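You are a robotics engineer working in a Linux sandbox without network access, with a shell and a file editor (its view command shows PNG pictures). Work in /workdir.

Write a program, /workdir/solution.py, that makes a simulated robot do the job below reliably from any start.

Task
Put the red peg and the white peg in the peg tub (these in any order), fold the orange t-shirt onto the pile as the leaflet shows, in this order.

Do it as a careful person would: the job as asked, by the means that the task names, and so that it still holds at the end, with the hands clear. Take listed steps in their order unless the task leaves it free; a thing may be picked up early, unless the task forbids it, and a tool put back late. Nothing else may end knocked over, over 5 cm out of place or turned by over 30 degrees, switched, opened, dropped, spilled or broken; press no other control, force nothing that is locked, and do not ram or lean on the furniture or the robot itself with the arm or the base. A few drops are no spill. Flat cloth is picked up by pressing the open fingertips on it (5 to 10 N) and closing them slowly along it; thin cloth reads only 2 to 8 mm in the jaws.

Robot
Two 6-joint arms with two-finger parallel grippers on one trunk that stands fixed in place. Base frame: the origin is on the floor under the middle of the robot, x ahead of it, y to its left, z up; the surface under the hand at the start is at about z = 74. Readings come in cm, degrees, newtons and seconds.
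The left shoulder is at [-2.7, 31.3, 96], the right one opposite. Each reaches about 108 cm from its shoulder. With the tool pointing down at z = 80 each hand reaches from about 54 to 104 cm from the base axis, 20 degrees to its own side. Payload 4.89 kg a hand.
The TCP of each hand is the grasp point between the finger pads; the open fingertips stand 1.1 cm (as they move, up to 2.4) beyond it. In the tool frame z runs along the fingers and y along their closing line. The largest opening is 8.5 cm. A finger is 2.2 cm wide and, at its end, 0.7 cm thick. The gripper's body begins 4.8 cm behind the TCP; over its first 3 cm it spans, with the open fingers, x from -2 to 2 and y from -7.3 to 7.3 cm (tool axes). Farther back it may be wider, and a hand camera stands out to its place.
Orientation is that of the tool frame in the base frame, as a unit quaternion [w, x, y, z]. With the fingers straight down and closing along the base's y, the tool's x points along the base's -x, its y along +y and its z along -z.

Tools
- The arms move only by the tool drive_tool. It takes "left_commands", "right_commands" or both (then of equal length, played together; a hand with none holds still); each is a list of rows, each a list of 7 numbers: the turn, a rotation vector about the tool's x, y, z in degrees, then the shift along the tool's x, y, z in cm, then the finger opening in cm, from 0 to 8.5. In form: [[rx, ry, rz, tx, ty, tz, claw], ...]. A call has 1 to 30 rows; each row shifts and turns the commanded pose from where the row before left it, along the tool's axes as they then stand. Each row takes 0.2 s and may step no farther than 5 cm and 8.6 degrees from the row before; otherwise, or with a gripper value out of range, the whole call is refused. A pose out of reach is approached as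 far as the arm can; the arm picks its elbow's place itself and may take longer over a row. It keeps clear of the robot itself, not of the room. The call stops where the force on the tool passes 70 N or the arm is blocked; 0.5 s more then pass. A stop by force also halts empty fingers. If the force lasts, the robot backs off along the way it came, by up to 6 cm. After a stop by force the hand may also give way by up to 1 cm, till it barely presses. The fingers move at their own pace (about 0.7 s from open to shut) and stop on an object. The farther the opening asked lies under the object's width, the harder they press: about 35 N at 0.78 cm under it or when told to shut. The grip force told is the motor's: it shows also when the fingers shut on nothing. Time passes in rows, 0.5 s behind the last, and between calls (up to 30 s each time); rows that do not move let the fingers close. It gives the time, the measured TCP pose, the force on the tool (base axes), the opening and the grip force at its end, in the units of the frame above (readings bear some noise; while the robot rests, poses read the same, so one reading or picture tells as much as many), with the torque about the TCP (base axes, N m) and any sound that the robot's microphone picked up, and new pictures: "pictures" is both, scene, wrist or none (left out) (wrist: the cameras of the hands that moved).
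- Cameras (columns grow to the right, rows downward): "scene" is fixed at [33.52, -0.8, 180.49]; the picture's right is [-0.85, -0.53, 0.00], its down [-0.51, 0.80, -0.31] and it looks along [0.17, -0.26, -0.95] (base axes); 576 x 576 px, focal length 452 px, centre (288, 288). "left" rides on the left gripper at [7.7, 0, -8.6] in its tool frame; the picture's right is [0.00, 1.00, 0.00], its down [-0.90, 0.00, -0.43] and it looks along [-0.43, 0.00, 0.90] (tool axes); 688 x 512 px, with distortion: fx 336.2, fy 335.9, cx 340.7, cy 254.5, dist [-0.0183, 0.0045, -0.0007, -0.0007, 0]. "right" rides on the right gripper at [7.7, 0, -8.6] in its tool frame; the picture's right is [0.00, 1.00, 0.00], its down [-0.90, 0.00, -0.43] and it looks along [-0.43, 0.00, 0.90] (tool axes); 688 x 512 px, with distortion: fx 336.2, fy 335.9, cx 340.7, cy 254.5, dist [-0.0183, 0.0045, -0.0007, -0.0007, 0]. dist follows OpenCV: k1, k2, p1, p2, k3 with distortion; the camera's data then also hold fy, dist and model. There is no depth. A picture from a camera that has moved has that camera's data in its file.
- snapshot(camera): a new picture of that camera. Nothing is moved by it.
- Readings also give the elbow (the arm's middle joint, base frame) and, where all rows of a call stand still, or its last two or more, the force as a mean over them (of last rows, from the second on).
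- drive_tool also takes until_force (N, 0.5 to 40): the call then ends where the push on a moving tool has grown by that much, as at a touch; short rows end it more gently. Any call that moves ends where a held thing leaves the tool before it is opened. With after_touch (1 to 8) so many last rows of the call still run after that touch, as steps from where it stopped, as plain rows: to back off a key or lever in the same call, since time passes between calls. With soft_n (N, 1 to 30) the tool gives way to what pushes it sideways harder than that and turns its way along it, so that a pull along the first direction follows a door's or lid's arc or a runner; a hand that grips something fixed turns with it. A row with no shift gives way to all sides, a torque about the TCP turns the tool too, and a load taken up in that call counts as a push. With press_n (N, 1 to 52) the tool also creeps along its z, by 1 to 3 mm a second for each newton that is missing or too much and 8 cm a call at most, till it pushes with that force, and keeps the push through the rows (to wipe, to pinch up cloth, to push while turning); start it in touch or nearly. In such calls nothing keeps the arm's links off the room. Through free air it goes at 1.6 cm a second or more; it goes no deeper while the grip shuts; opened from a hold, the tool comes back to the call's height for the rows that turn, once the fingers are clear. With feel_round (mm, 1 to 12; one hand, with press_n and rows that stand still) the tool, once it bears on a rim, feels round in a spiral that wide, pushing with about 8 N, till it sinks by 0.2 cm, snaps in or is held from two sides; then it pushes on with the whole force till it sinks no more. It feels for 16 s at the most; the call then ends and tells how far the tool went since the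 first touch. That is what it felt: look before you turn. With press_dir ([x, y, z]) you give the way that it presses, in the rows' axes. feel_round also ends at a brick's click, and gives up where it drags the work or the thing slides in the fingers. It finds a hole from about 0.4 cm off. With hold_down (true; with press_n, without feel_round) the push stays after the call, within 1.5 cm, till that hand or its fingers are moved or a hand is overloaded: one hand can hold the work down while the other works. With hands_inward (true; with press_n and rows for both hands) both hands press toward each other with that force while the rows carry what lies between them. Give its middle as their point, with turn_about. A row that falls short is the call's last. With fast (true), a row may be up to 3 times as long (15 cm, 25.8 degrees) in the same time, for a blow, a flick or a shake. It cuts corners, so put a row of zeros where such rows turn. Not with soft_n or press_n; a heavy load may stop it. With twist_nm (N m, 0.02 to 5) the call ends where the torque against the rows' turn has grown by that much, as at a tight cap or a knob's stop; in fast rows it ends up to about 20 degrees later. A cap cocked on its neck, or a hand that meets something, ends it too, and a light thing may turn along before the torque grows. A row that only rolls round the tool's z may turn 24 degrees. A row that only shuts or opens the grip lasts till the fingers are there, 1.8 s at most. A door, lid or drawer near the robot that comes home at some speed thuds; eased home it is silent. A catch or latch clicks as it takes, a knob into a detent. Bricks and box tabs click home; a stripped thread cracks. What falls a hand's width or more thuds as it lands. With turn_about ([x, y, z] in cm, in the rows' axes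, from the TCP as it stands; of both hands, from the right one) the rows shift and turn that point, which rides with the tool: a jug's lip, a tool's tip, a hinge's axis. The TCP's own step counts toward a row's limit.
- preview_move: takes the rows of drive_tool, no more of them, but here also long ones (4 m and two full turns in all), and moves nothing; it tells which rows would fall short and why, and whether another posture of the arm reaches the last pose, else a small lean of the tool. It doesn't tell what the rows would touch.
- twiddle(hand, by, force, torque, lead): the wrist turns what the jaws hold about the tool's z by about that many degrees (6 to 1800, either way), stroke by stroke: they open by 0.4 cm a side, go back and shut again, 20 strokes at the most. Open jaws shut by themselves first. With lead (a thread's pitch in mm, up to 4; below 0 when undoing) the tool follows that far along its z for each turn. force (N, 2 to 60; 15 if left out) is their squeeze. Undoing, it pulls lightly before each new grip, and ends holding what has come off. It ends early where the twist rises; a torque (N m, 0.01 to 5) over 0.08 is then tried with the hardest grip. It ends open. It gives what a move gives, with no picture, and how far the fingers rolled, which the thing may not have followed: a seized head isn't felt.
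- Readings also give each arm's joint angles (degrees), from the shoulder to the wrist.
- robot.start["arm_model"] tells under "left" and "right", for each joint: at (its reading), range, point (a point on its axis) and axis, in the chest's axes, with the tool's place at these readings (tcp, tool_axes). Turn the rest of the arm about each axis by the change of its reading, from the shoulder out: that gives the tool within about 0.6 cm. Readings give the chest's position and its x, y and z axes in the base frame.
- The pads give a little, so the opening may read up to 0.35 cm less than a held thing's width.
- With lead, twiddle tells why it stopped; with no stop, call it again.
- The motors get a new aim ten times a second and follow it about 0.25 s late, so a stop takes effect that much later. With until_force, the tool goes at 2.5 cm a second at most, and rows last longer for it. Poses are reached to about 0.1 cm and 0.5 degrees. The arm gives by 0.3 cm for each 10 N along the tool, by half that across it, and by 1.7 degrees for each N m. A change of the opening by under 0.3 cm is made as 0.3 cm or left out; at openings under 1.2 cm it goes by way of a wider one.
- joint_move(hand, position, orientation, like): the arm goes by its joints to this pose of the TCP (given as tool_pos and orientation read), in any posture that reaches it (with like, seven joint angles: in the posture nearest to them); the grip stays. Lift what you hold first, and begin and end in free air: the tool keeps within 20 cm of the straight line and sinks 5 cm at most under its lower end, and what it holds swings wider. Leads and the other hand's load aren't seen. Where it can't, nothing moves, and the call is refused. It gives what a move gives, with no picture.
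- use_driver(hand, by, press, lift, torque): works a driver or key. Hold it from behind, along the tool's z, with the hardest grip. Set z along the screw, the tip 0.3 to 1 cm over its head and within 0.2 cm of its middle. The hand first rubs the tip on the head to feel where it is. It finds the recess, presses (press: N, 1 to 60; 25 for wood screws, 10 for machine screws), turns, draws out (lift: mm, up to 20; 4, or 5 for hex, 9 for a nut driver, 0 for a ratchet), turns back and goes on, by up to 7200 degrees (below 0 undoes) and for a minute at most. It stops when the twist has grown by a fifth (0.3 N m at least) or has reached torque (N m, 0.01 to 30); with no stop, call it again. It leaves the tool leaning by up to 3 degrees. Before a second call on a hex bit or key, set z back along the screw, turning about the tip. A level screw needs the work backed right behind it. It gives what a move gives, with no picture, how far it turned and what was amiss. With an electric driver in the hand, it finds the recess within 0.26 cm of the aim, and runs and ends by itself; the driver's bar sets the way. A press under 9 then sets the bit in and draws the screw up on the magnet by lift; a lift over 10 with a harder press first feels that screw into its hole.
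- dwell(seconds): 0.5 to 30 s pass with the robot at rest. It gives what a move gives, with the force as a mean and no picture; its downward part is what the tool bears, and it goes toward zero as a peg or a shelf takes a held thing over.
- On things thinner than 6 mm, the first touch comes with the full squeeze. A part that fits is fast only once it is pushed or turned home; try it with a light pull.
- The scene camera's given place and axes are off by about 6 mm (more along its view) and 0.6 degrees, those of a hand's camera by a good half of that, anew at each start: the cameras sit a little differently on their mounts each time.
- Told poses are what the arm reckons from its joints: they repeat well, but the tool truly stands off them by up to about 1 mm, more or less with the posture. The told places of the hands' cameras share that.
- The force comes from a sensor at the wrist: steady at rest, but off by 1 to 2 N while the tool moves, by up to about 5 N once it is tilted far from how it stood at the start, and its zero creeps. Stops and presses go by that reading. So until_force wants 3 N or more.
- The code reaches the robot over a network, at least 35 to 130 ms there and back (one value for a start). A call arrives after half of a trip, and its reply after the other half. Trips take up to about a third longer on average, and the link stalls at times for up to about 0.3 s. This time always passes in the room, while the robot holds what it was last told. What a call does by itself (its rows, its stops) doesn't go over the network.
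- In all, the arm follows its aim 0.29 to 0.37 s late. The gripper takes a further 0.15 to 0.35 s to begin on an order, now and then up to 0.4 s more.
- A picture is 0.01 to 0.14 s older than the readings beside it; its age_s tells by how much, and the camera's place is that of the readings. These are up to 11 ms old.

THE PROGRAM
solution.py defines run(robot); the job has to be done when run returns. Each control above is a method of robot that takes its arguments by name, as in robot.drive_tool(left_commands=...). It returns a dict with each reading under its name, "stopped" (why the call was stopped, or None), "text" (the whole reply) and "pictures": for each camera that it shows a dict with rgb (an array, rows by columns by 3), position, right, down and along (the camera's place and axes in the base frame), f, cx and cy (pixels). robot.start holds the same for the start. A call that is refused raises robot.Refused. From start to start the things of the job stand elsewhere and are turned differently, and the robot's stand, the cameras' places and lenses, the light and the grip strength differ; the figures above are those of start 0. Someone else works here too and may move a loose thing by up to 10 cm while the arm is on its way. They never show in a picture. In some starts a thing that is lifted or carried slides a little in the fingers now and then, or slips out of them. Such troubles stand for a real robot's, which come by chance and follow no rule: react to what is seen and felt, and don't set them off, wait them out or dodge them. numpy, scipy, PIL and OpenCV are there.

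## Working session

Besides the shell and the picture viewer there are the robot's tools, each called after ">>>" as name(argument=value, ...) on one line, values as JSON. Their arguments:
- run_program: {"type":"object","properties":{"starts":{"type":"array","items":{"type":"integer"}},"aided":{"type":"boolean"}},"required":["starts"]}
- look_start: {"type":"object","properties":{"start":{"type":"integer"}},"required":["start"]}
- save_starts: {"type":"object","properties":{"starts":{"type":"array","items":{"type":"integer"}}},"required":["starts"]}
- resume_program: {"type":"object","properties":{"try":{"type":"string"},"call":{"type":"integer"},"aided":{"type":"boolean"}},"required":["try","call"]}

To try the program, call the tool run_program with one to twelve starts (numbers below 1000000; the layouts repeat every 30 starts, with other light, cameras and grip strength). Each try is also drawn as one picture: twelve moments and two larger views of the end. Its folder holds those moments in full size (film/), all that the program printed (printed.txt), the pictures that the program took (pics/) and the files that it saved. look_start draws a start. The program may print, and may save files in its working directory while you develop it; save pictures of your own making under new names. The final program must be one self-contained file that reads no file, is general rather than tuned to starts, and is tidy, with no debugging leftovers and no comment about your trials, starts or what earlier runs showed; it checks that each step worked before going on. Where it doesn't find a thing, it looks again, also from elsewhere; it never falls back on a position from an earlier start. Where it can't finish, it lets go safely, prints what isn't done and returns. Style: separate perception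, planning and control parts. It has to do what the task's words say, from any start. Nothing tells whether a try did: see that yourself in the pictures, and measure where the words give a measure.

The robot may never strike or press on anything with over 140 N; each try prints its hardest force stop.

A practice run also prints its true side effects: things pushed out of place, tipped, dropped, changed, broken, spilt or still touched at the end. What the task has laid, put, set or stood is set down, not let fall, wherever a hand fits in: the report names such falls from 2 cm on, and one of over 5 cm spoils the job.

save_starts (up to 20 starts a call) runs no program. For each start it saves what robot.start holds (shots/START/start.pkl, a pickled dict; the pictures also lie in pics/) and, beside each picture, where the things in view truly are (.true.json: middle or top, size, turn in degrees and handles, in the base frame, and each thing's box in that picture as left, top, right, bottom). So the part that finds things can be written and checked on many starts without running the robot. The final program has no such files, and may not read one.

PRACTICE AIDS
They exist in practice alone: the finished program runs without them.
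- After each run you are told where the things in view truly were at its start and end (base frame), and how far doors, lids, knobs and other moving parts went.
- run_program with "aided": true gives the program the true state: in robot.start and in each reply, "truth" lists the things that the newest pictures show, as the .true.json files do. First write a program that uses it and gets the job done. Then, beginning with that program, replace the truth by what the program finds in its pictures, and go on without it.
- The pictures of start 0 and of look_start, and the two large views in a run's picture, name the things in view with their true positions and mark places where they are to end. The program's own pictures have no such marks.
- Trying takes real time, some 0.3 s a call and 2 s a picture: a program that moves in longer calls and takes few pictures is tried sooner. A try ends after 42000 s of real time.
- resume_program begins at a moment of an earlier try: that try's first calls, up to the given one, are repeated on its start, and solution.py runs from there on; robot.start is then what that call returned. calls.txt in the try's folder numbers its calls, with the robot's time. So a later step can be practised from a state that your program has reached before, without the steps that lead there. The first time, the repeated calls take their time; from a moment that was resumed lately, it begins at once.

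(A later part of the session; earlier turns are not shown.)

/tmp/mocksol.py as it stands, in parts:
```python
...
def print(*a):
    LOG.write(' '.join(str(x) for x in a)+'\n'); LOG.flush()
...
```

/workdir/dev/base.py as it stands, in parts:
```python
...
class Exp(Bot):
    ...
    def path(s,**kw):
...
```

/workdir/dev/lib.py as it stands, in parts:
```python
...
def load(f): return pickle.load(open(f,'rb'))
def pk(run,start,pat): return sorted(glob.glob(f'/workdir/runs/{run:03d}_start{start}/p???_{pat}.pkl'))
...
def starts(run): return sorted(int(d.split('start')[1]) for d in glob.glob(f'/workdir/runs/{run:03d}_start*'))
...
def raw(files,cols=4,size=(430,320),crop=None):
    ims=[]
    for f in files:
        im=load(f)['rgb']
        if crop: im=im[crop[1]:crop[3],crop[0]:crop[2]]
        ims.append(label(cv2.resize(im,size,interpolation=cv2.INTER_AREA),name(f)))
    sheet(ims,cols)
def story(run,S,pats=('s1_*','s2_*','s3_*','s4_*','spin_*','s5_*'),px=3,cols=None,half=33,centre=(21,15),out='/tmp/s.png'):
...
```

View /tmp/s.png

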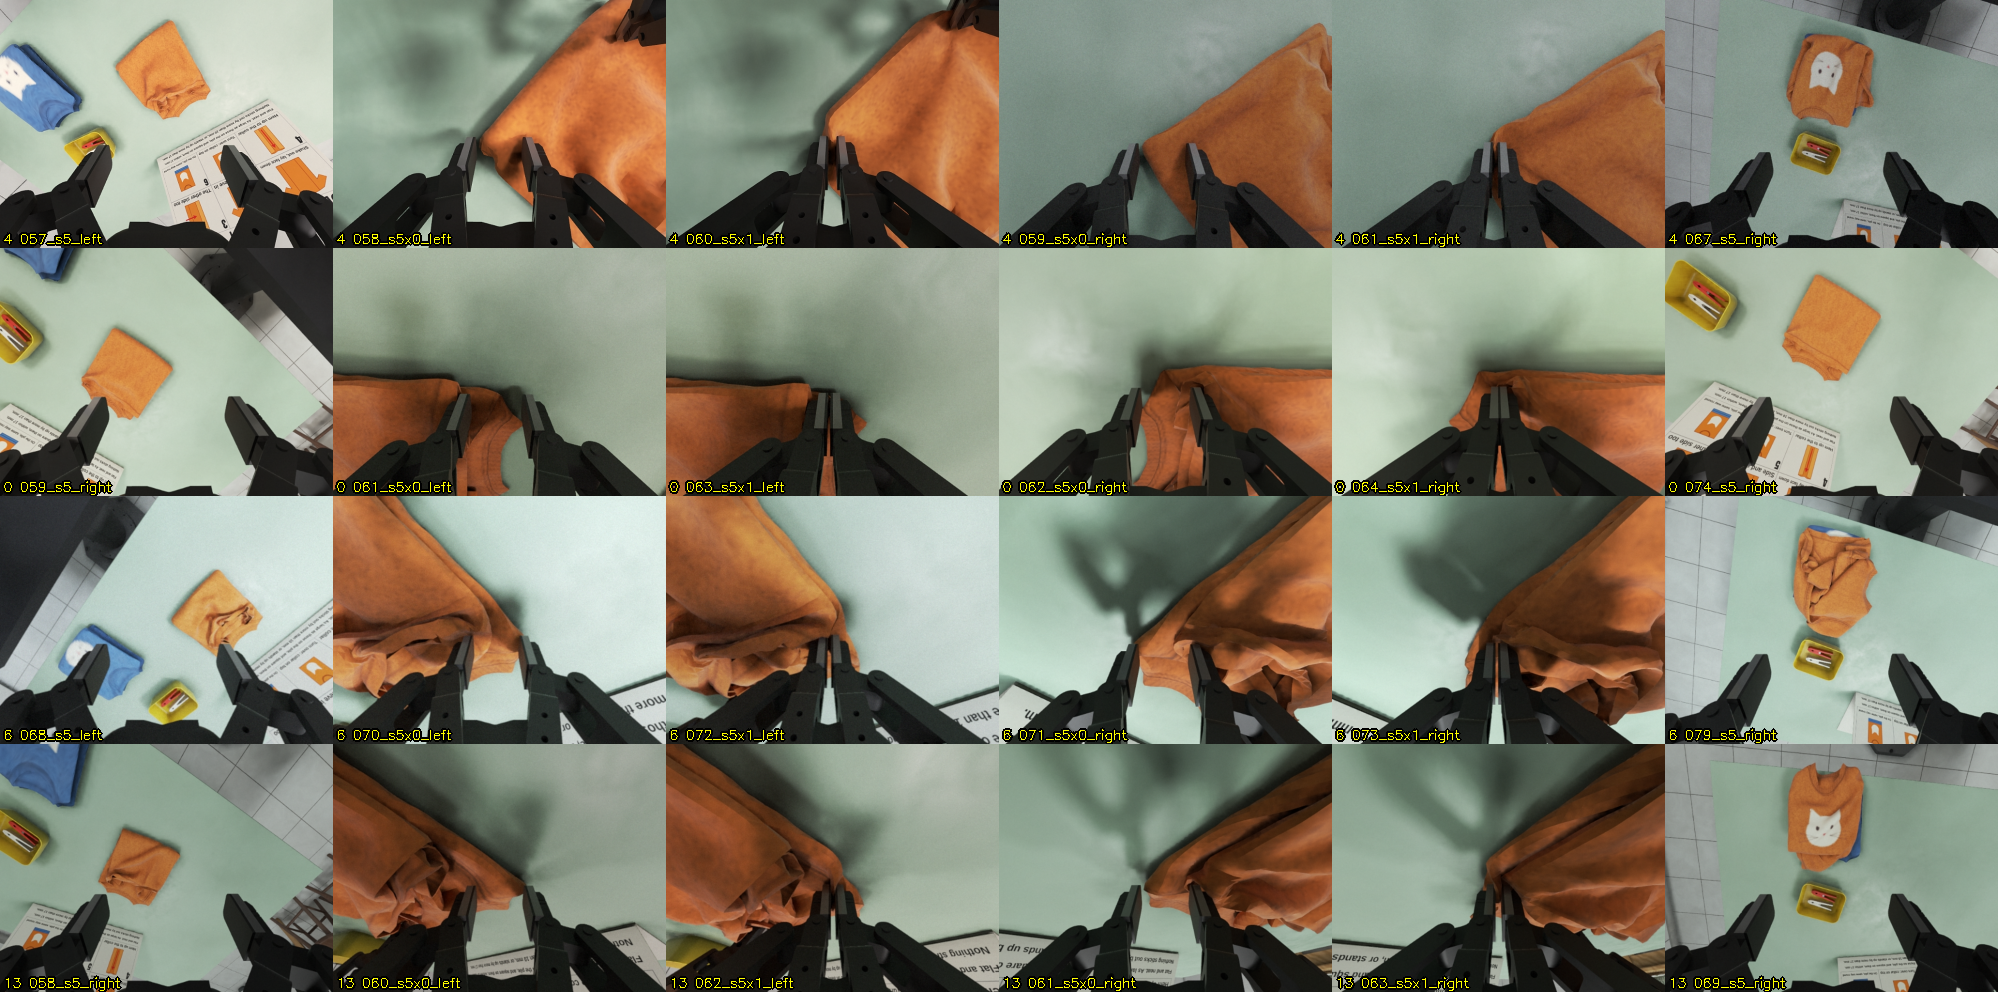

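```bash
cd /workdir; cat > /tmp/a.py <<'E'
from lib import *
np.set_printoptions(precision=1,suppress=True,linewidth=200)
for run in (12,13):
  for s in starts(run):
    fs=sorted(pk(run,s,'s4*'))
    if not fs: continue
    print('==',run,s); seen=None
    for f in fs:
        p=load(f);T=p['truth'].get('orange t-shirt'); tag=os.path.basename(f).split('_')[1]
        if T is None or tag==seen: continue
        seen=tag
        c=np.array(T['own_corners']);sp=p['spots']
        print(f'{tag:7s} hem',c[0],c[1],'neck',T['neck'],'top',round(T['top_z']-74,1), *( [sp['left'][:3],sp['right'][:3]] if tag!='s4' else []))
E
dev/py /tmp/a.py
```

```text
== 12 121
s4      hem [-0.4  8.8  1.8] [ 0.  19.2  1.6] neck [41.1 16.7  0.2] top 2.7
s4x0    hem [-0.4  8.8  1.8] [ 0.  19.2  1.4] neck [41.1 16.7  0.2] top 2.7 [-0.6 22.8  1. ] [0.5 5.1 1. ]
s4x1    hem [-0.5  9.   1.2] [ 0.1 18.8  1.3] neck [40.9 16.6  0.2] top 2.7 [ 0.6 21.6  0.4] [1.5 6.5 0.3]
s4hang  hem [ 2.9  9.4 17.4] [ 3.7 18.9 15.8] neck [26.7 16.4  0.2] top 17.9 [ 3.6 21.8 16.1] [ 4.4  6.6 16.2]
s4x2    hem [27.3  9.9  0.7] [27.6 20.3  0.8] neck [27.8 15.7  0.2] top 4.3 [26.4 22.8  2.6] [26.9  7.5  2.5]
s4      hem [27.3  9.8  0.6] [27.7 20.5  0.8] neck [27.8 15.7  0.2] top 3.2
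== 12 124
s4      hem [ 0.6 20.2  1.5] [-0.3 27.2  1.5] neck [41.9 23.6  0.2] top 4.5
s4x0    hem [ 0.6 20.2  1.5] [-0.5 26.9  1.8] neck [41.9 23.6  0.2] top 4.5 [-0.3 30.1  1. ] [-0.  16.4  0.9]
s4x1    hem [-0.4 20.5  2. ] [-0.8 27.5  2.4] neck [40.7 23.6  0.2] top 4.5 [-0.2 30.   0.4] [ 0.1 16.6  0.3]
s4hang  hem [ 6.1 20.2 16.8] [ 5.1 27.3 17.8] neck [27.6 23.   0.2] top 17.8 [ 5.4 29.9 15.8] [ 5.  16.3 15.8]
s4x2    hem [25.5 20.   0.7] [27.1 27.   1.7] neck [28.  23.1  0.2] top 4.7 [28.2 29.3  2.6] [27.2 15.7  2.6]
s4      hem [25.5 20.   0.7] [27.1 27.   1.7] neck [28.  23.1  0.2] top 4.7
== 12 126
s4      hem [ 1.2 22.7  1.7] [ 1.6 29.   2.3] neck [43.5 25.9  0.2] top 4.4
s4x0    hem [ 1.2 22.7  1.6] [ 1.6 29.1  2.3] neck [43.5 25.9  0.2] top 4.4 [ 1.9 33.7  0.9] [ 2.2 18.1  1. ]
s4x1    hem [ 0.9 22.3  1.4] [ 0.5 30.2  1.3] neck [42.7 25.9  0.2] top 4.4 [ 2.1 33.5  0.2] [ 2.3 18.3  0.3]
s4hang  hem [14.2 23.3  9.6] [14.4 28.9  9.2] neck [42.8 25.9  0.2] top 10.7 [15.8 32.6  9. ] [16.1 19.4  9. ]
s4x2    hem [45.5 23.7  0.2] [44.4 29.4  0.5] neck [44.3 26.2  0.2] top 3.6 [44.4 32.8  2.5] [44.5 19.7  2.6]
s4      hem [45.5 23.7  0.2] [44.4 29.4  0.5] neck [44.3 26.2  0.2] top 3.6
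== 12 130
s4      hem [ 1.1 19.7  1.6] [ 2.2 28.6  1. ] neck [42.5 22.3  0.2] top 3.1
s4x0    hem [ 1.1 19.8  1.5] [ 2.2 28.5  0.9] neck [42.5 22.3  0.2] top 3.2 [ 2.4 31.6  1.1] [ 1.3 16.9  0.9]
s4x1    hem [ 3.6 19.2  2.5] [ 3.6 28.9  1.9] neck [42.3 22.4  0.2] top 3.1 [ 4.2 31.5  0.5] [ 3.  16.9  0.4]
s4hang  hem [ 4.1 19.8 18.8] [ 3.2 29.  18.6] neck [23.8 23.4  0.2] top 19.3 [ 3.3 31.6 17.3] [ 2.4 16.8 17.2]
s4x2    hem [25.5 19.5  1.1] [24.2 27.6  1.4] neck [24.3 23.7  0.2] top 4.1 [25.3 30.4  2.6] [24.9 15.6  2.6]
s4      hem [25.5 19.5  1.1] [24.2 27.6  1.4] neck [24.3 23.7  0.2] top 4.1
== 12 132
s4      hem [ 1.  19.9  1.5] [ 1.5 27.2  1.5] neck [43.2 22.4  0.2] top 4.2
s4x0    hem [ 1.  19.9  1.5] [ 1.5 27.1  1.4] neck [43.2 22.4  0.2] top 4.2 [ 1.  30.8  1. ] [ 0.8 16.6  1. ]
s4x1    hem [ 2.4 20.   1.7] [ 2.  28.3  2. ] neck [42.8 22.6  0.2] top 4.2 [ 2.7 30.8  0.5] [ 2.6 16.7  0.3]
s4hang  hem [ 5.  20.3 17.3] [ 4.4 27.6 18. ] neck [26.9 21.8  0.2] top 18.0 [ 3.9 30.9 16.7] [ 3.9 16.6 16.5]
s4x2    hem [24.7 20.7  0.4] [25.4 27.5  1.3] neck [27.2 21.9  0.2] top 4.2 [26.6 30.7  2.6] [26.5 16.4  2.6]
s4      hem [24.7 20.7  0.4] [25.5 27.6  1.2] neck [27.2 21.9  0.2] top 4.0
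== 12 134
s4      hem [ 2.1 19.6  1. ] [ 1.2 26.2  1.6] neck [43.6 25.2  0.2] top 4.7
s4x0    hem [ 2.1 19.6  1. ] [ 1.2 26.2  1.6] neck [43.6 25.2  0.2] top 4.7 [ 2.2 30.3  1. ] [ 2.6 14.9  0.9]
s4x1    hem [ 2.5 19.9  1.3] [ 1.8 26.3  1.5] neck [43.6 25.2  0.2] top 4.6 [ 3.4 28.9  0.2] [ 3.8 16.1  0.3]
s4hang  hem [15.1 19.5 10.3] [14.6 25.7 10.2] neck [43.6 25.2  0.2] top 10.6 [16.  28.7  9.1] [16.1 15.8  9.1]
s4x2    hem [43.3 19.2  0.9] [45.5 24.9  1.1] neck [45.2 25.1  0.2] top 4.2 [44.2 28.3  2.6] [43.4 15.4  2.5]
s4      hem [43.3 19.2  0.9] [45.7 24.7  0.5] neck [45.1 25.1  0.2] top 4.2
== 12 140
s4      hem [ 2.6 12.   0.2] [ 2.3 29.9  1.9] neck [42.8 25.7  0.4] top 2.9
s4x0    hem [ 2.6 12.   0.2] [ 2.  30.   1.6] neck [42.8 25.7  0.4] top 3.0 [ 1.7 31.8  1. ] [ 2.5 12.3  1. ]
s4x1    hem [ 3.9 11.3  0.6] [ 2.8 29.1  1.9] neck [42.8 25.7  0.4] top 2.6 [ 3.4 31.5  0.5] [ 3.9 11.4  0.1]
s4hang  hem [15.  10.7  9. ] [16.7 27.6  9.3] neck [42.8 25.7  0.4] top 11.1 [16.3 30.2  9.2] [14.9 10.8  9.1]
s4x2    hem [36.7  8.5  2.6] [42.3 24.8  0.5] neck [43.  25.6  0.2] top 4.1 [44.7 27.   2.6] [39.5  8.1  2.6]
s4      hem [36.7  8.5  2.6] [42.3 24.8  0.5] neck [43.  25.6  0.2] top 4.1
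== 12 145
s4      hem [-1.9  6.3  2. ] [-1.4 19.   1.4] neck [39.  12.2  0.2] top 3.4
s4x0    hem [-1.9  6.2  2. ] [-1.4 19.   1.4] neck [39.  12.2  0.2] top 3.4 [-2.  21.   0.9] [-1.7  4.3  1. ]
s4x1    hem [-1.8  7.6 -2.1] [-2.1 18.7  0.3] neck [38.7 12.   0.2] top 3.4 [-1.6 21.3 -3.3] [-1.3  5.  -3.8]
s4x2    hem [-2.7  7.3 -0.8] [-2.1 18.6  0.4] neck [38.7 12.   0.2] top 3.4 [-1.9 20.9  1. ] [-1.8  4.4  1. ]
s4      hem [-2.7  7.3 -0.8] [-2.1 18.6  0.4] neck [38.7 12.   0.2] top 3.4
s4x0    hem [-2.7  7.3 -0.8] [-2.1 18.6  0.4] neck [38.7 12.   0.2] top 3.4 [-1.4 21.4  1.1] [-1.4  4.2  0.9]
s4x1    hem [-2.6  7.5 -2.4] [-2.6 18.9 -1.4] neck [38.  12.   0.2] top 3.3 [-1.1 21.4 -1.4] [-1.1  4.4 -1.7]
s4x2    hem [-2.9  7.6 -2.1] [-2.7 18.8 -1.2] neck [38.  12.   0.2] top 3.3 [-1.5 21.4  0.9] [-1.4  4.2  1. ]
s4      hem [-2.9  7.6 -2.1] [-2.7 18.8 -1.2] neck [38.  12.   0.2] top 3.3
== 12 149
s4      hem [-0.3 21.1  1.6] [ 1.5 30.   1.3] neck [40.8 25.9  0.2] top 3.8
s4x0    hem [-0.3 21.1  1.6] [ 1.5 30.1  1.3] neck [40.8 25.9  0.2] top 3.8 [-0.  32.5  0.9] [-0.5 17.6  1. ]
s4x1    hem [ 1.6 19.8  2.7] [ 1.8 30.2  0.9] neck [40.7 25.8  0.2] top 3.8 [ 1.7 32.5  0.4] [ 1.3 17.9  0.2]
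s4hang  hem [ 6.  19.6 17. ] [ 6.6 31.3 14.3] neck [28.6 24.3  0.2] top 17.3 [ 4.8 32.5 15.6] [ 4.8 17.5 15.5]
s4x2    hem [25.5 21.2  1.4] [21.5 32.4  1.5] neck [28.8 24.5  0.2] top 3.8 [26.  32.6  2.6] [26.5 17.6  2.6]
s4      hem [25.5 21.2  1.4] [21.5 32.4  1.5] neck [28.8 24.5  0.2] top 3.8
== 13 150
s4      hem [ 4.4 23.6  1.2] [ 3.2 31.2  1.2] neck [44.2 28.1  0.3] top 3.5
s4x0    hem [ 4.4 23.6  1.1] [ 3.2 31.3  1.3] neck [44.2 28.1  0.3] top 3.5 [ 3.3 35.7  0.9] [ 2.6 20.2  1. ]
s4x1    hem [ 4.6 23.3  0.7] [ 3.4 31.   1.5] neck [44.2 28.1  0.3] top 3.5 [ 5.  35.6  0.4] [ 4.3 20.2  0.5]
s4x2    hem [ 3.2 23.3  1. ] [ 2.4 30.8  1.4] neck [44.  27.8  0.3] top 3.6 [ 3.2 35.7  0.9] [ 2.7 20.2  0.9]
s4      hem [ 3.  23.1  0.7] [ 2.4 31.   1.5] neck [44.  27.8  0.3] top 3.6
s4x0    hem [ 3.  23.1  0.6] [ 2.4 31.   1.5] neck [44.  27.8  0.3] top 3.6 [ 2.5 35.1  1. ] [ 1.9 20.   1. ]
s4x1    hem [ 4.2 23.2  0.6] [ 3.  30.9  1.5] neck [44.  27.8  0.3] top 3.6 [ 4.2 34.9  0.5] [ 3.6 19.9  0.4]
s4x2    hem [ 3.1 23.3  0.8] [ 2.4 30.8  1.5] neck [44.  27.8  0.3] top 3.6 [ 2.4 35.   1. ] [ 2.1 20.   0.9]
s4      hem [ 2.9 22.8  0.7] [ 2.4 30.8  1.5] neck [44.  27.8  0.3] top 3.6
s4x0    hem [ 2.9 22.8  0.6] [ 2.4 30.8  1.5] neck [44.  27.8  0.3] top 3.6 [ 2.9 35.2  0.9] [ 2.  19.8  1. ]
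s4x1    hem [ 3.7 22.8  0.5] [ 2.8 31.5  1.7] neck [44.  27.8  0.3] top 3.6 [ 4.6 35.2  0.4] [ 3.8 19.7  0.4]
s4x2    hem [ 2.7 23.   0.7] [ 2.3 31.   1.5] neck [44.  27.8  0.3] top 3.6 [ 2.8 35.2  0.9] [ 2.  19.8  0.9]
s4      hem [ 3.  22.7  0.7] [ 2.3 30.9  1.5] neck [44.  27.8  0.3] top 3.6
== 13 151
s4      hem [2.6 9.5 1.6] [ 1.9 15.6  1.3] neck [43.6 12.4  0.3] top 4.0
s4x0    hem [2.6 9.5 1.6] [ 2.1 15.5  0.8] neck [43.6 12.4  0.3] top 4.0 [ 2.  17.3  1. ] [1.5 5.3 1. ]
s4x1    hem [2.8 9.6 1.7] [ 3.9 15.1  1.6] neck [43.3 12.4  0.3] top 4.0 [ 3.8 17.3  0.1] [3.2 5.5 0.3]
s4hang  hem [ 6.9  8.4 15.8] [ 3.9 14.4 17.4] neck [28.5 11.2  0.3] top 17.9 [ 4.3 16.7 16.3] [ 4.7  4.7 16.4]
s4x2    hem [23.   7.   2.7] [23.3 14.6  2. ] neck [28.6 11.5  0.3] top 5.1 [25.2 16.8  2.6] [26.6  4.8  2.6]
s4      hem [23.   7.   2.7] [23.2 14.6  2. ] neck [28.6 11.5  0.3] top 5.1
== 13 152
s4      hem [ 1.3 14.1  1.1] [ 1.4 18.1  1.5] neck [42.  17.1  0.6] top 5.6
s4x0    hem [ 1.3 14.2  1. ] [ 1.4 18.3  1.4] neck [42.  17.1  0.6] top 5.6 [ 1.  21.9  1. ] [1.2 9.2 1. ]
s4x1    hem [ 2.2 14.7  1.6] [ 3.1 18.9  2.6] neck [41.6 16.9  0.3] top 5.7 [ 2.8 22.   0.4] [2.9 9.6 0.3]
s4hang  hem [ 6.  15.1 17.7] [ 4.8 19.1 18. ] neck [26.6 15.8  0.2] top 18.4 [ 4.5 22.5 16.3] [ 4.8 10.1 16.1]
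s4x2    hem [26.3 15.9  0.4] [26.9 21.6  0.9] neck [26.8 15.4  0.2] top 4.8 [26.6 23.6  2.6] [26.9 11.2  2.6]
s4      hem [26.3 16.   0.4] [26.8 21.5  0.9] neck [26.8 15.4  0.2] top 4.8
== 13 163
s4      hem [ 2.  18.3  1.1] [ 2.5 26.5  2.2] neck [43.7 25.3  0.2] top 3.8
s4x0    hem [ 2.  18.3  1.1] [ 2.5 26.5  2.2] neck [43.7 25.3  0.2] top 3.8 [ 1.7 29.4  1. ] [ 2.7 14.8  0.9]
s4x1    hem [ 3.5 19.   2.3] [ 3.9 26.6  2.1] neck [43.4 25.4  0.2] top 3.7 [ 3.4 29.5  0.4] [ 4.4 15.   0.3]
s4hang  hem [ 4.8 18.5 18.7] [ 3.9 25.6 18.7] neck [26.6 23.7  0.2] top 19.1 [ 3.2 28.7 16.9] [ 4.1 14.3 16.9]
s4x2    hem [25.3 19.1  0.7] [24.9 26.5  0.4] neck [26.6 23.7  0.2] top 4.2 [25.  29.7  2.6] [26.1 15.2  2.7]
s4      hem [25.5 18.1  0.7] [24.9 26.4  0.3] neck [26.6 23.7  0.2] top 4.2
== 13 164
s4      hem [ 3.4 14.8  1.7] [ 5.2 23.6  1.2] neck [43.6 25.4  0.2] top 3.2
s4x0    hem [ 3.3 14.7  1.6] [ 5.1 23.6  1.3] neck [43.6 25.4  0.2] top 3.2 [ 2.9 26.7  1. ] [ 4.5 12.5  1. ]
s4x1    hem [ 5.8 13.8  2.5] [ 5.2 24.1  1.4] neck [43.5 25.5  0.2] top 3.2 [ 4.6 27.   0.4] [ 6.2 12.8  0.3]
s4hang  hem [ 5.6 13.1 19.2] [ 5.1 23.5 17. ] neck [27.7 23.3  0.2] top 19.3 [ 3.7 26.3 17. ] [ 5.8 12.1 16.9]
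s4x2    hem [26.6 15.7  1.2] [21.3 26.7  2.1] neck [27.7 23.3  0.2] top 5.1 [24.4 28.8  2.6] [27.1 14.6  2.7]
s4      hem [26.6 15.7  1.2] [21.3 26.7  2.1] neck [27.7 23.3  0.2] top 5.1
== 13 167
s4      hem [1.7 7.1 0.9] [-3.7 18.   0.3] neck [36.9 23.7  0.2] top 3.6
s4x0    hem [1.7 7.1 0.9] [-3.7 18.   0.3] neck [36.9 23.7  0.2] top 3.6 [ 0.3 16.9  1. ] [1.5 2.7 0.9]
s4x1    hem [2.3 7.9 1.2] [-0.6 18.2  1.7] neck [36.9 23.7  0.2] top 3.6 [ 1.9 17.7  0.3] [3.1 3.4 0.5]
s4hang  hem [0.8 7.1 9.7] [-2.3 18.3 11.8] neck [33.2 23.1  0.2] top 12.4 [ 0.2 16.8 10.9] [ 1.5  2.6 11.1]
s4x2    hem [-2.   6.6 -8.4] [-1.4 19.3  1.5] neck [26.4 21.1  0.2] top 3.8 [ 0.4 16.9  1.1] [1.6 2.7 1. ]
s4      hem [-2.4  6.7 -8.5] [-1.  20.8  1.6] neck [26.4 21.1  0.2] top 4.9
s4x0    hem [-2.4  6.6 -8.6] [-1.1 20.7  2.2] neck [26.4 21.1  0.2] top 3.6 [ 0.3 16.7  1. ] [0.5 5.9 1. ]
s4x1    hem [-4.1  7.2 -8.6] [-0.3 20.3  2.6] neck [26.4 21.1  0.2] top 3.6 [ 1.8 17.3  0.9] [2.1 6.6 0.5]
s4x2    hem [-3.7  6.6 -9.1] [-1.7 19.7  2.9] neck [26.4 21.   0.2] top 3.8 [ 0.4 16.7  1. ] [0.5 5.8 1.1]
s4      hem [ -4.3   7.2 -10.9] [ -4.8  17.  -10.9] neck [26.3 20.8  0.2] top 3.5
s4x0    hem [ -4.2   7.  -11. ] [ -4.8  17.2 -11.1] neck [26.3 20.8  0.2] top 3.4 [ 0.3 16.9  1.1] [0.3 5.  1. ]
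s4x1    hem [ -4.5   7.6 -11.2] [-5.3 15.9 -8.4] neck [26.  20.7  0.2] top 3.3 [ 1.8 17.7  0.4] [1.9 5.7 0.6]
s4x2    hem [ -4.4   7.6 -12.2] [ -4.7  16.6 -10.1] neck [25.3 20.5  0.2] top 3.3 [ 0.3 17.   0.9] [0.4 4.9 1. ]
s4      hem [ -4.1   6.7 -12.5] [ -4.7  16.1 -13.2] neck [25.3 20.4  0.2] top 3.3
== 13 168
s4      hem [0.6 8.8 1.3] [ 1.1 16.8  1.3] neck [39.7 20.7  0.2] top 4.2
s4x0    hem [0.6 8.8 1.3] [ 1.1 16.8  1.3] neck [39.7 20.7  0.2] top 4.2 [ 0.4 19.3  1.1] [1.3 6.3 1.1]
s4x1    hem [2.4 8.6 2.7] [ 2.3 18.   2.4] neck [39.7 20.7  0.2] top 4.2 [ 2.1 19.5  0.3] [3.  6.9 0.2]
s4hang  hem [-3.2  7.9 20.2] [-4.  16.8 19.5] neck [27.4 17.1  0.3] top 20.2 [-4.4 18.5 17.6] [-3.3  5.4 17.7]
s4x2    hem [24.6 15.6  0.5] [22.3 22.8  1.9] neck [27.5 17.2  0.3] top 4.4 [22.7 24.9  2.6] [26.6 12.6  2.6]
s4      hem [24.6 15.6  0.5] [22.3 22.8  1.9] neck [27.5 17.2  0.3] top 4.4
== 13 170
s4      hem [ 1.6 26.9  1.5] [ 1.9 34.1  2. ] neck [43.1 29.6  0.2] top 3.1
s4x0    hem [ 1.6 26.9  1.5] [ 1.9 34.1  2. ] neck [43.1 29.6  0.2] top 3.1 [ 2.3 37.2  1. ] [ 2.2 22.8  1. ]
s4x1    hem [ 3.1 25.2  2.1] [ 2.6 34.   1.8] neck [43.  29.7  0.2] top 3.1 [ 4.1 36.8  0.3] [ 4.  22.4  0.3]
s4hang  hem [ 4.2 24.9 19.5] [ 3.  33.4 17.3] neck [27.  31.5  0.2] top 19.5 [ 4.1 36.5 16.7] [ 3.7 22.1 16.9]
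s4x2    hem [24.6 24.   2.5] [23.9 31.9  0.9] neck [27.  31.5  0.2] top 4.3 [25.9 35.3  2.6] [25.2 20.9  2.6]
s4      hem [24.6 24.   2.5] [23.9 31.9  0.9] neck [27.  31.5  0.2] top 4.3
== 13 175
s4      hem [1.  8.5 1.6] [ 7.6 21.1  0.2] neck [40.4 15.   0.2] top 5.0
s4x0    hem [1.  8.5 1.6] [ 7.6 21.1  0.2] neck [40.4 15.   0.2] top 5.0 [ 3.  16.7  1. ] [0.5 4.7 1. ]
s4x1    hem [-0.3  8.4  1.4] [ 5.7 21.6  0.2] neck [40.3 13.8  0.2] top 4.8 [ 3.2 16.7  0.3] [0.6 5.  0.1]
s4hang  hem [-4.8  9.2 18.9] [-3.2 21.4 14.7] neck [27.9 10.4  0.2] top 19.4 [-2.3 16.8 17.9] [-4.8  4.8 17.8]
s4x2    hem [23.3  9.9  0.7] [19.2 23.7  1.6] neck [27.9 10.4  0.3] top 4.4 [23.  17.7  2.6] [25.2  5.6  2.6]
s4      hem [23.3  9.9  0.7] [19.2 23.7  1.6] neck [27.9 10.4  0.3] top 4.4
== 13 179
s4      hem [0.9 8.9 0.9] [ 1.4 16.2  0.6] neck [41.6 11.8  0.2] top 3.3
s4x0    hem [0.9 8.9 0.9] [ 1.4 16.2  0.6] neck [41.6 11.8  0.2] top 3.3 [ 1.4 19.2  0.9] [1.  4.5 1. ]
s4x1    hem [1.9 8.4 2.5] [ 2.9 16.7  1.8] neck [41.6 11.8  0.2] top 3.3 [ 3.2 19.   0.4] [2.7 4.6 0.3]
s4hang  hem [ 4.3  7.8 18.6] [ 4.1 15.9 17.9] neck [26.  12.3  0.2] top 18.8 [ 4.4 18.5 16.5] [ 3.4  3.7 16.5]
s4x2    hem [25.2  5.7  1. ] [26.  12.5  1.2] neck [26.1 12.5  0.2] top 3.8 [26.6 16.2  2.6] [25.1  1.6  2.6]
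s4      hem [25.2  5.6  1. ] [25.9 12.6  1.3] neck [26.1 12.5  0.2] top 3.8
```

```bash
cd /workdir; cat > /tmp/a.py <<'E'
from lib import *
story(13,[151,152,168,175,179,167],pats=('s2_*','s3_*','s3t_*','s4_*'),px=3,cols=10)
E
dev/py /tmp/a.py; python3 -c "
import cv2;print(cv2.imread('/tmp/s.png').shape)"
```

```text
(1188, 1980, 3)
```

View /tmp/s.png

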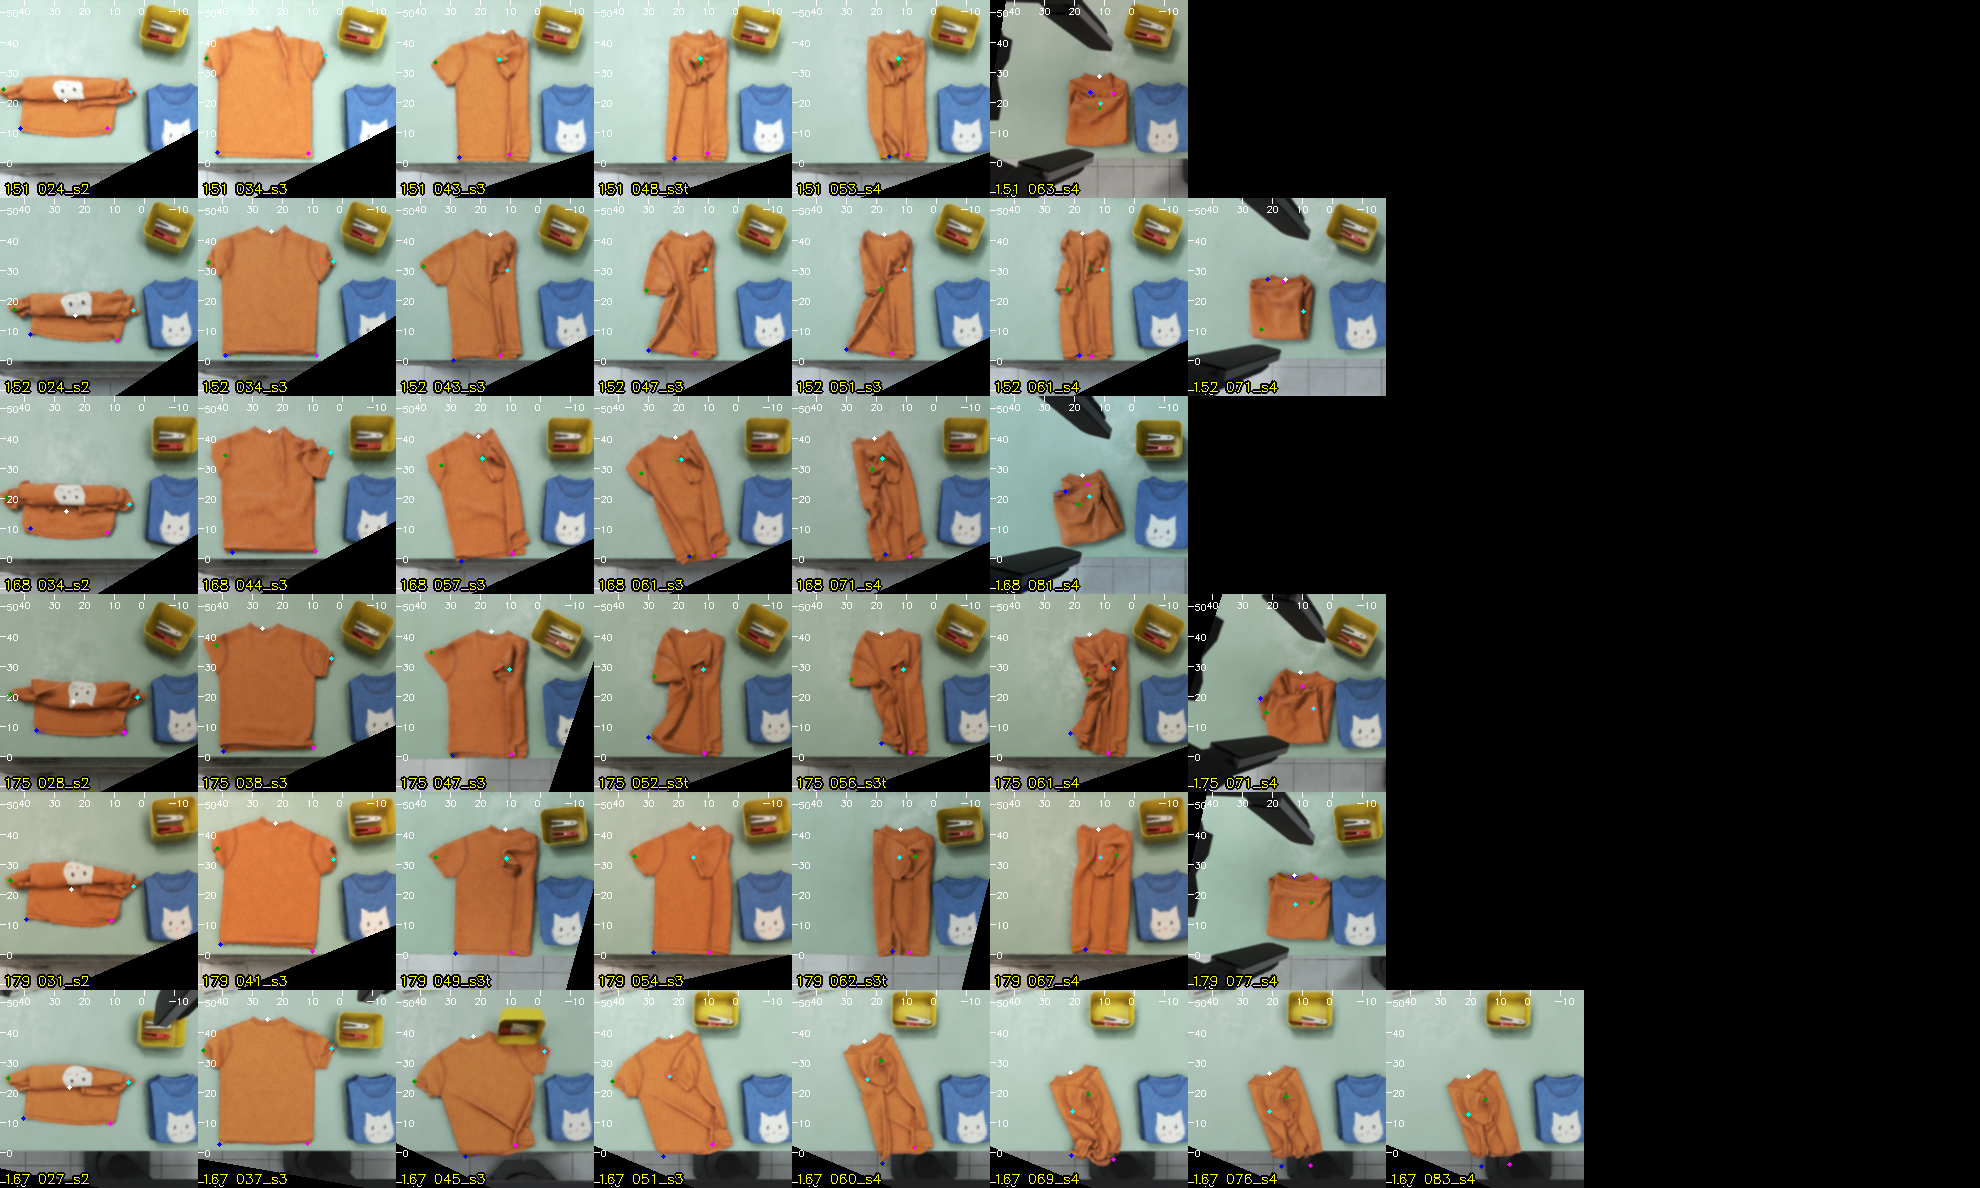

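```bash
cd /workdir; cat > /tmp/a.py <<'E'
from lib import *
fs=[]
for run,s in ((13,150),(13,163),(13,170)):
    x0=pk(run,s,'s4x0_*');x1=pk(run,s,'s4x1_*')
    fs+=[pk(run,s,'s4_*')[0], x0[0],x1[0],x0[1],x1[1]]
raw(fs,5,(400,298))
E
dev/py /tmp/a.py; grep -A12 "plan s4" runs/013_start150/log.txt | grep -v -e truth -e picture | cut -c1-220 | head -30
```

```text
   plan s4 2.5 cost 8.4 pen 0.0 {'l': [3.2, 35.7, 180.4], 'r': [2.6, 20.3, 180.4]} 2.3s
  t=294.9 real=5547 n=24   l:[3.2, 35.6, 6.9, -89.3, 5.0, -15.9] w=3.33 F=[0.5, 1.7, 0.5] r:[2.9, 20.4, 7.1, 90.1, 5.1, -15.9] w=3.43 F=[0.4, 0.8, 1.3]
  t=296.0 real=5576 n=2   l:[3.3, 35.7, 0.9, -89.9, 5.2, -15.8] w=3.33 F=[-0.3, 1.2, 1.0] r:[2.6, 20.2, 1.0, 90.7, 5.2, -15.7] w=3.43 F=[0.3, 0.5, 1.6]
  t=298.8 real=5767 n=9 {'press_n': 7}  l:[5.0, 35.6, 0.4, -89.9, 5.2, -15.8] w=0.0 F=[0.1, 0.9, 0.9] r:[4.3, 20.2, 0.5, 90.7, 5.2, -15.7] w=0.2 F=[0.1, -0.1, 3.3]
  t=300.0 real=5844 n=1   l:[3.2, 35.7, 0.9, -89.3, 5.1, -16.0] w=0.0 F=[0.1, 1.0, 0.3] r:[2.7, 20.2, 0.9, 90.7, 5.1, -16.4] w=0.2 F=[0.3, 0.1, 1.5]
--
   plan s4 2.5 cost 8.9 pen 0.0 {'l': [2.4, 35.0, 180.7], 'r': [2.0, 20.0, 180.7]} 2.1s
  t=318.9 real=6088 n=24   l:[2.2, 35.1, 7.2, -89.3, 4.8, -16.1] w=3.26 F=[-0.2, 0.3, 0.8] r:[2.1, 20.2, 6.9, 90.6, 5.4, -15.7] w=3.4 F=[0.1, 0.4, 1.1]
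  t=320.1 real=6109 n=2   l:[2.5, 35.1, 1.0, -89.4, 5.4, -15.8] w=3.26 F=[0.4, 1.5, 2.0] r:[1.9, 20.0, 1.0, 90.7, 5.0, -16.1] w=3.4 F=[1.0, 0.7, 1.4]
  t=322.9 real=6261 n=9 {'press_n': 7}  l:[4.2, 34.9, 0.5, -89.4, 5.4, -16.0] w=0.0 F=[-0.2, 1.2, 1.6] r:[3.6, 19.9, 0.4, 90.7, 5.0, -15.9] w=0.24 F=[-0.7, -0.2, 1.7]
  t=324.1 real=6336 n=1   l:[2.4, 35.0, 1.0, -89.4, 5.4, -16.0] w=0.0 F=[-0.8, 1.3, 1.0] r:[2.1, 20.0, 0.9, 90.7, 5.1, -16.0] w=0.24 F=[0.8, 0.0, 0.7]
--
   plan s4 2.5 cost 9.1 pen 0.0 {'l': [2.8, 35.2, 181.0], 'r': [2.0, 19.8, 181.0]} 2.1s
  t=341.1 real=6511 n=24   l:[2.7, 35.2, 7.1, -89.1, 5.2, -16.1] w=3.26 F=[-0.2, 1.5, 1.6] r:[2.0, 20.0, 7.0, 90.9, 5.4, -15.8] w=3.43 F=[1.6, -0.2, 1.5]
  t=342.2 real=6526 n=2   l:[2.9, 35.2, 0.9, -89.0, 5.2, -15.9] w=3.26 F=[0.4, 1.5, 2.4] r:[2.0, 19.8, 1.0, 91.0, 4.9, -16.0] w=3.43 F=[0.7, 0.1, 1.3]
  t=345.0 real=6631 n=9 {'press_n': 7}  l:[4.6, 35.2, 0.4, -89.0, 5.2, -15.9] w=0.0 F=[-0.5, 0.9, 2.1] r:[3.8, 19.7, 0.4, 91.0, 5.1, -15.8] w=0.2 F=[-0.6, 0.8, 3.9]
  t=346.3 real=6701 n=1   l:[2.8, 35.2, 0.9, -88.9, 5.2, -16.1] w=0.0 F=[0.3, 1.0, 1.1] r:[2.0, 19.8, 0.9, 91.0, 5.0, -15.9] w=0.2 F=[0.9, 0.4, 0.4]
```

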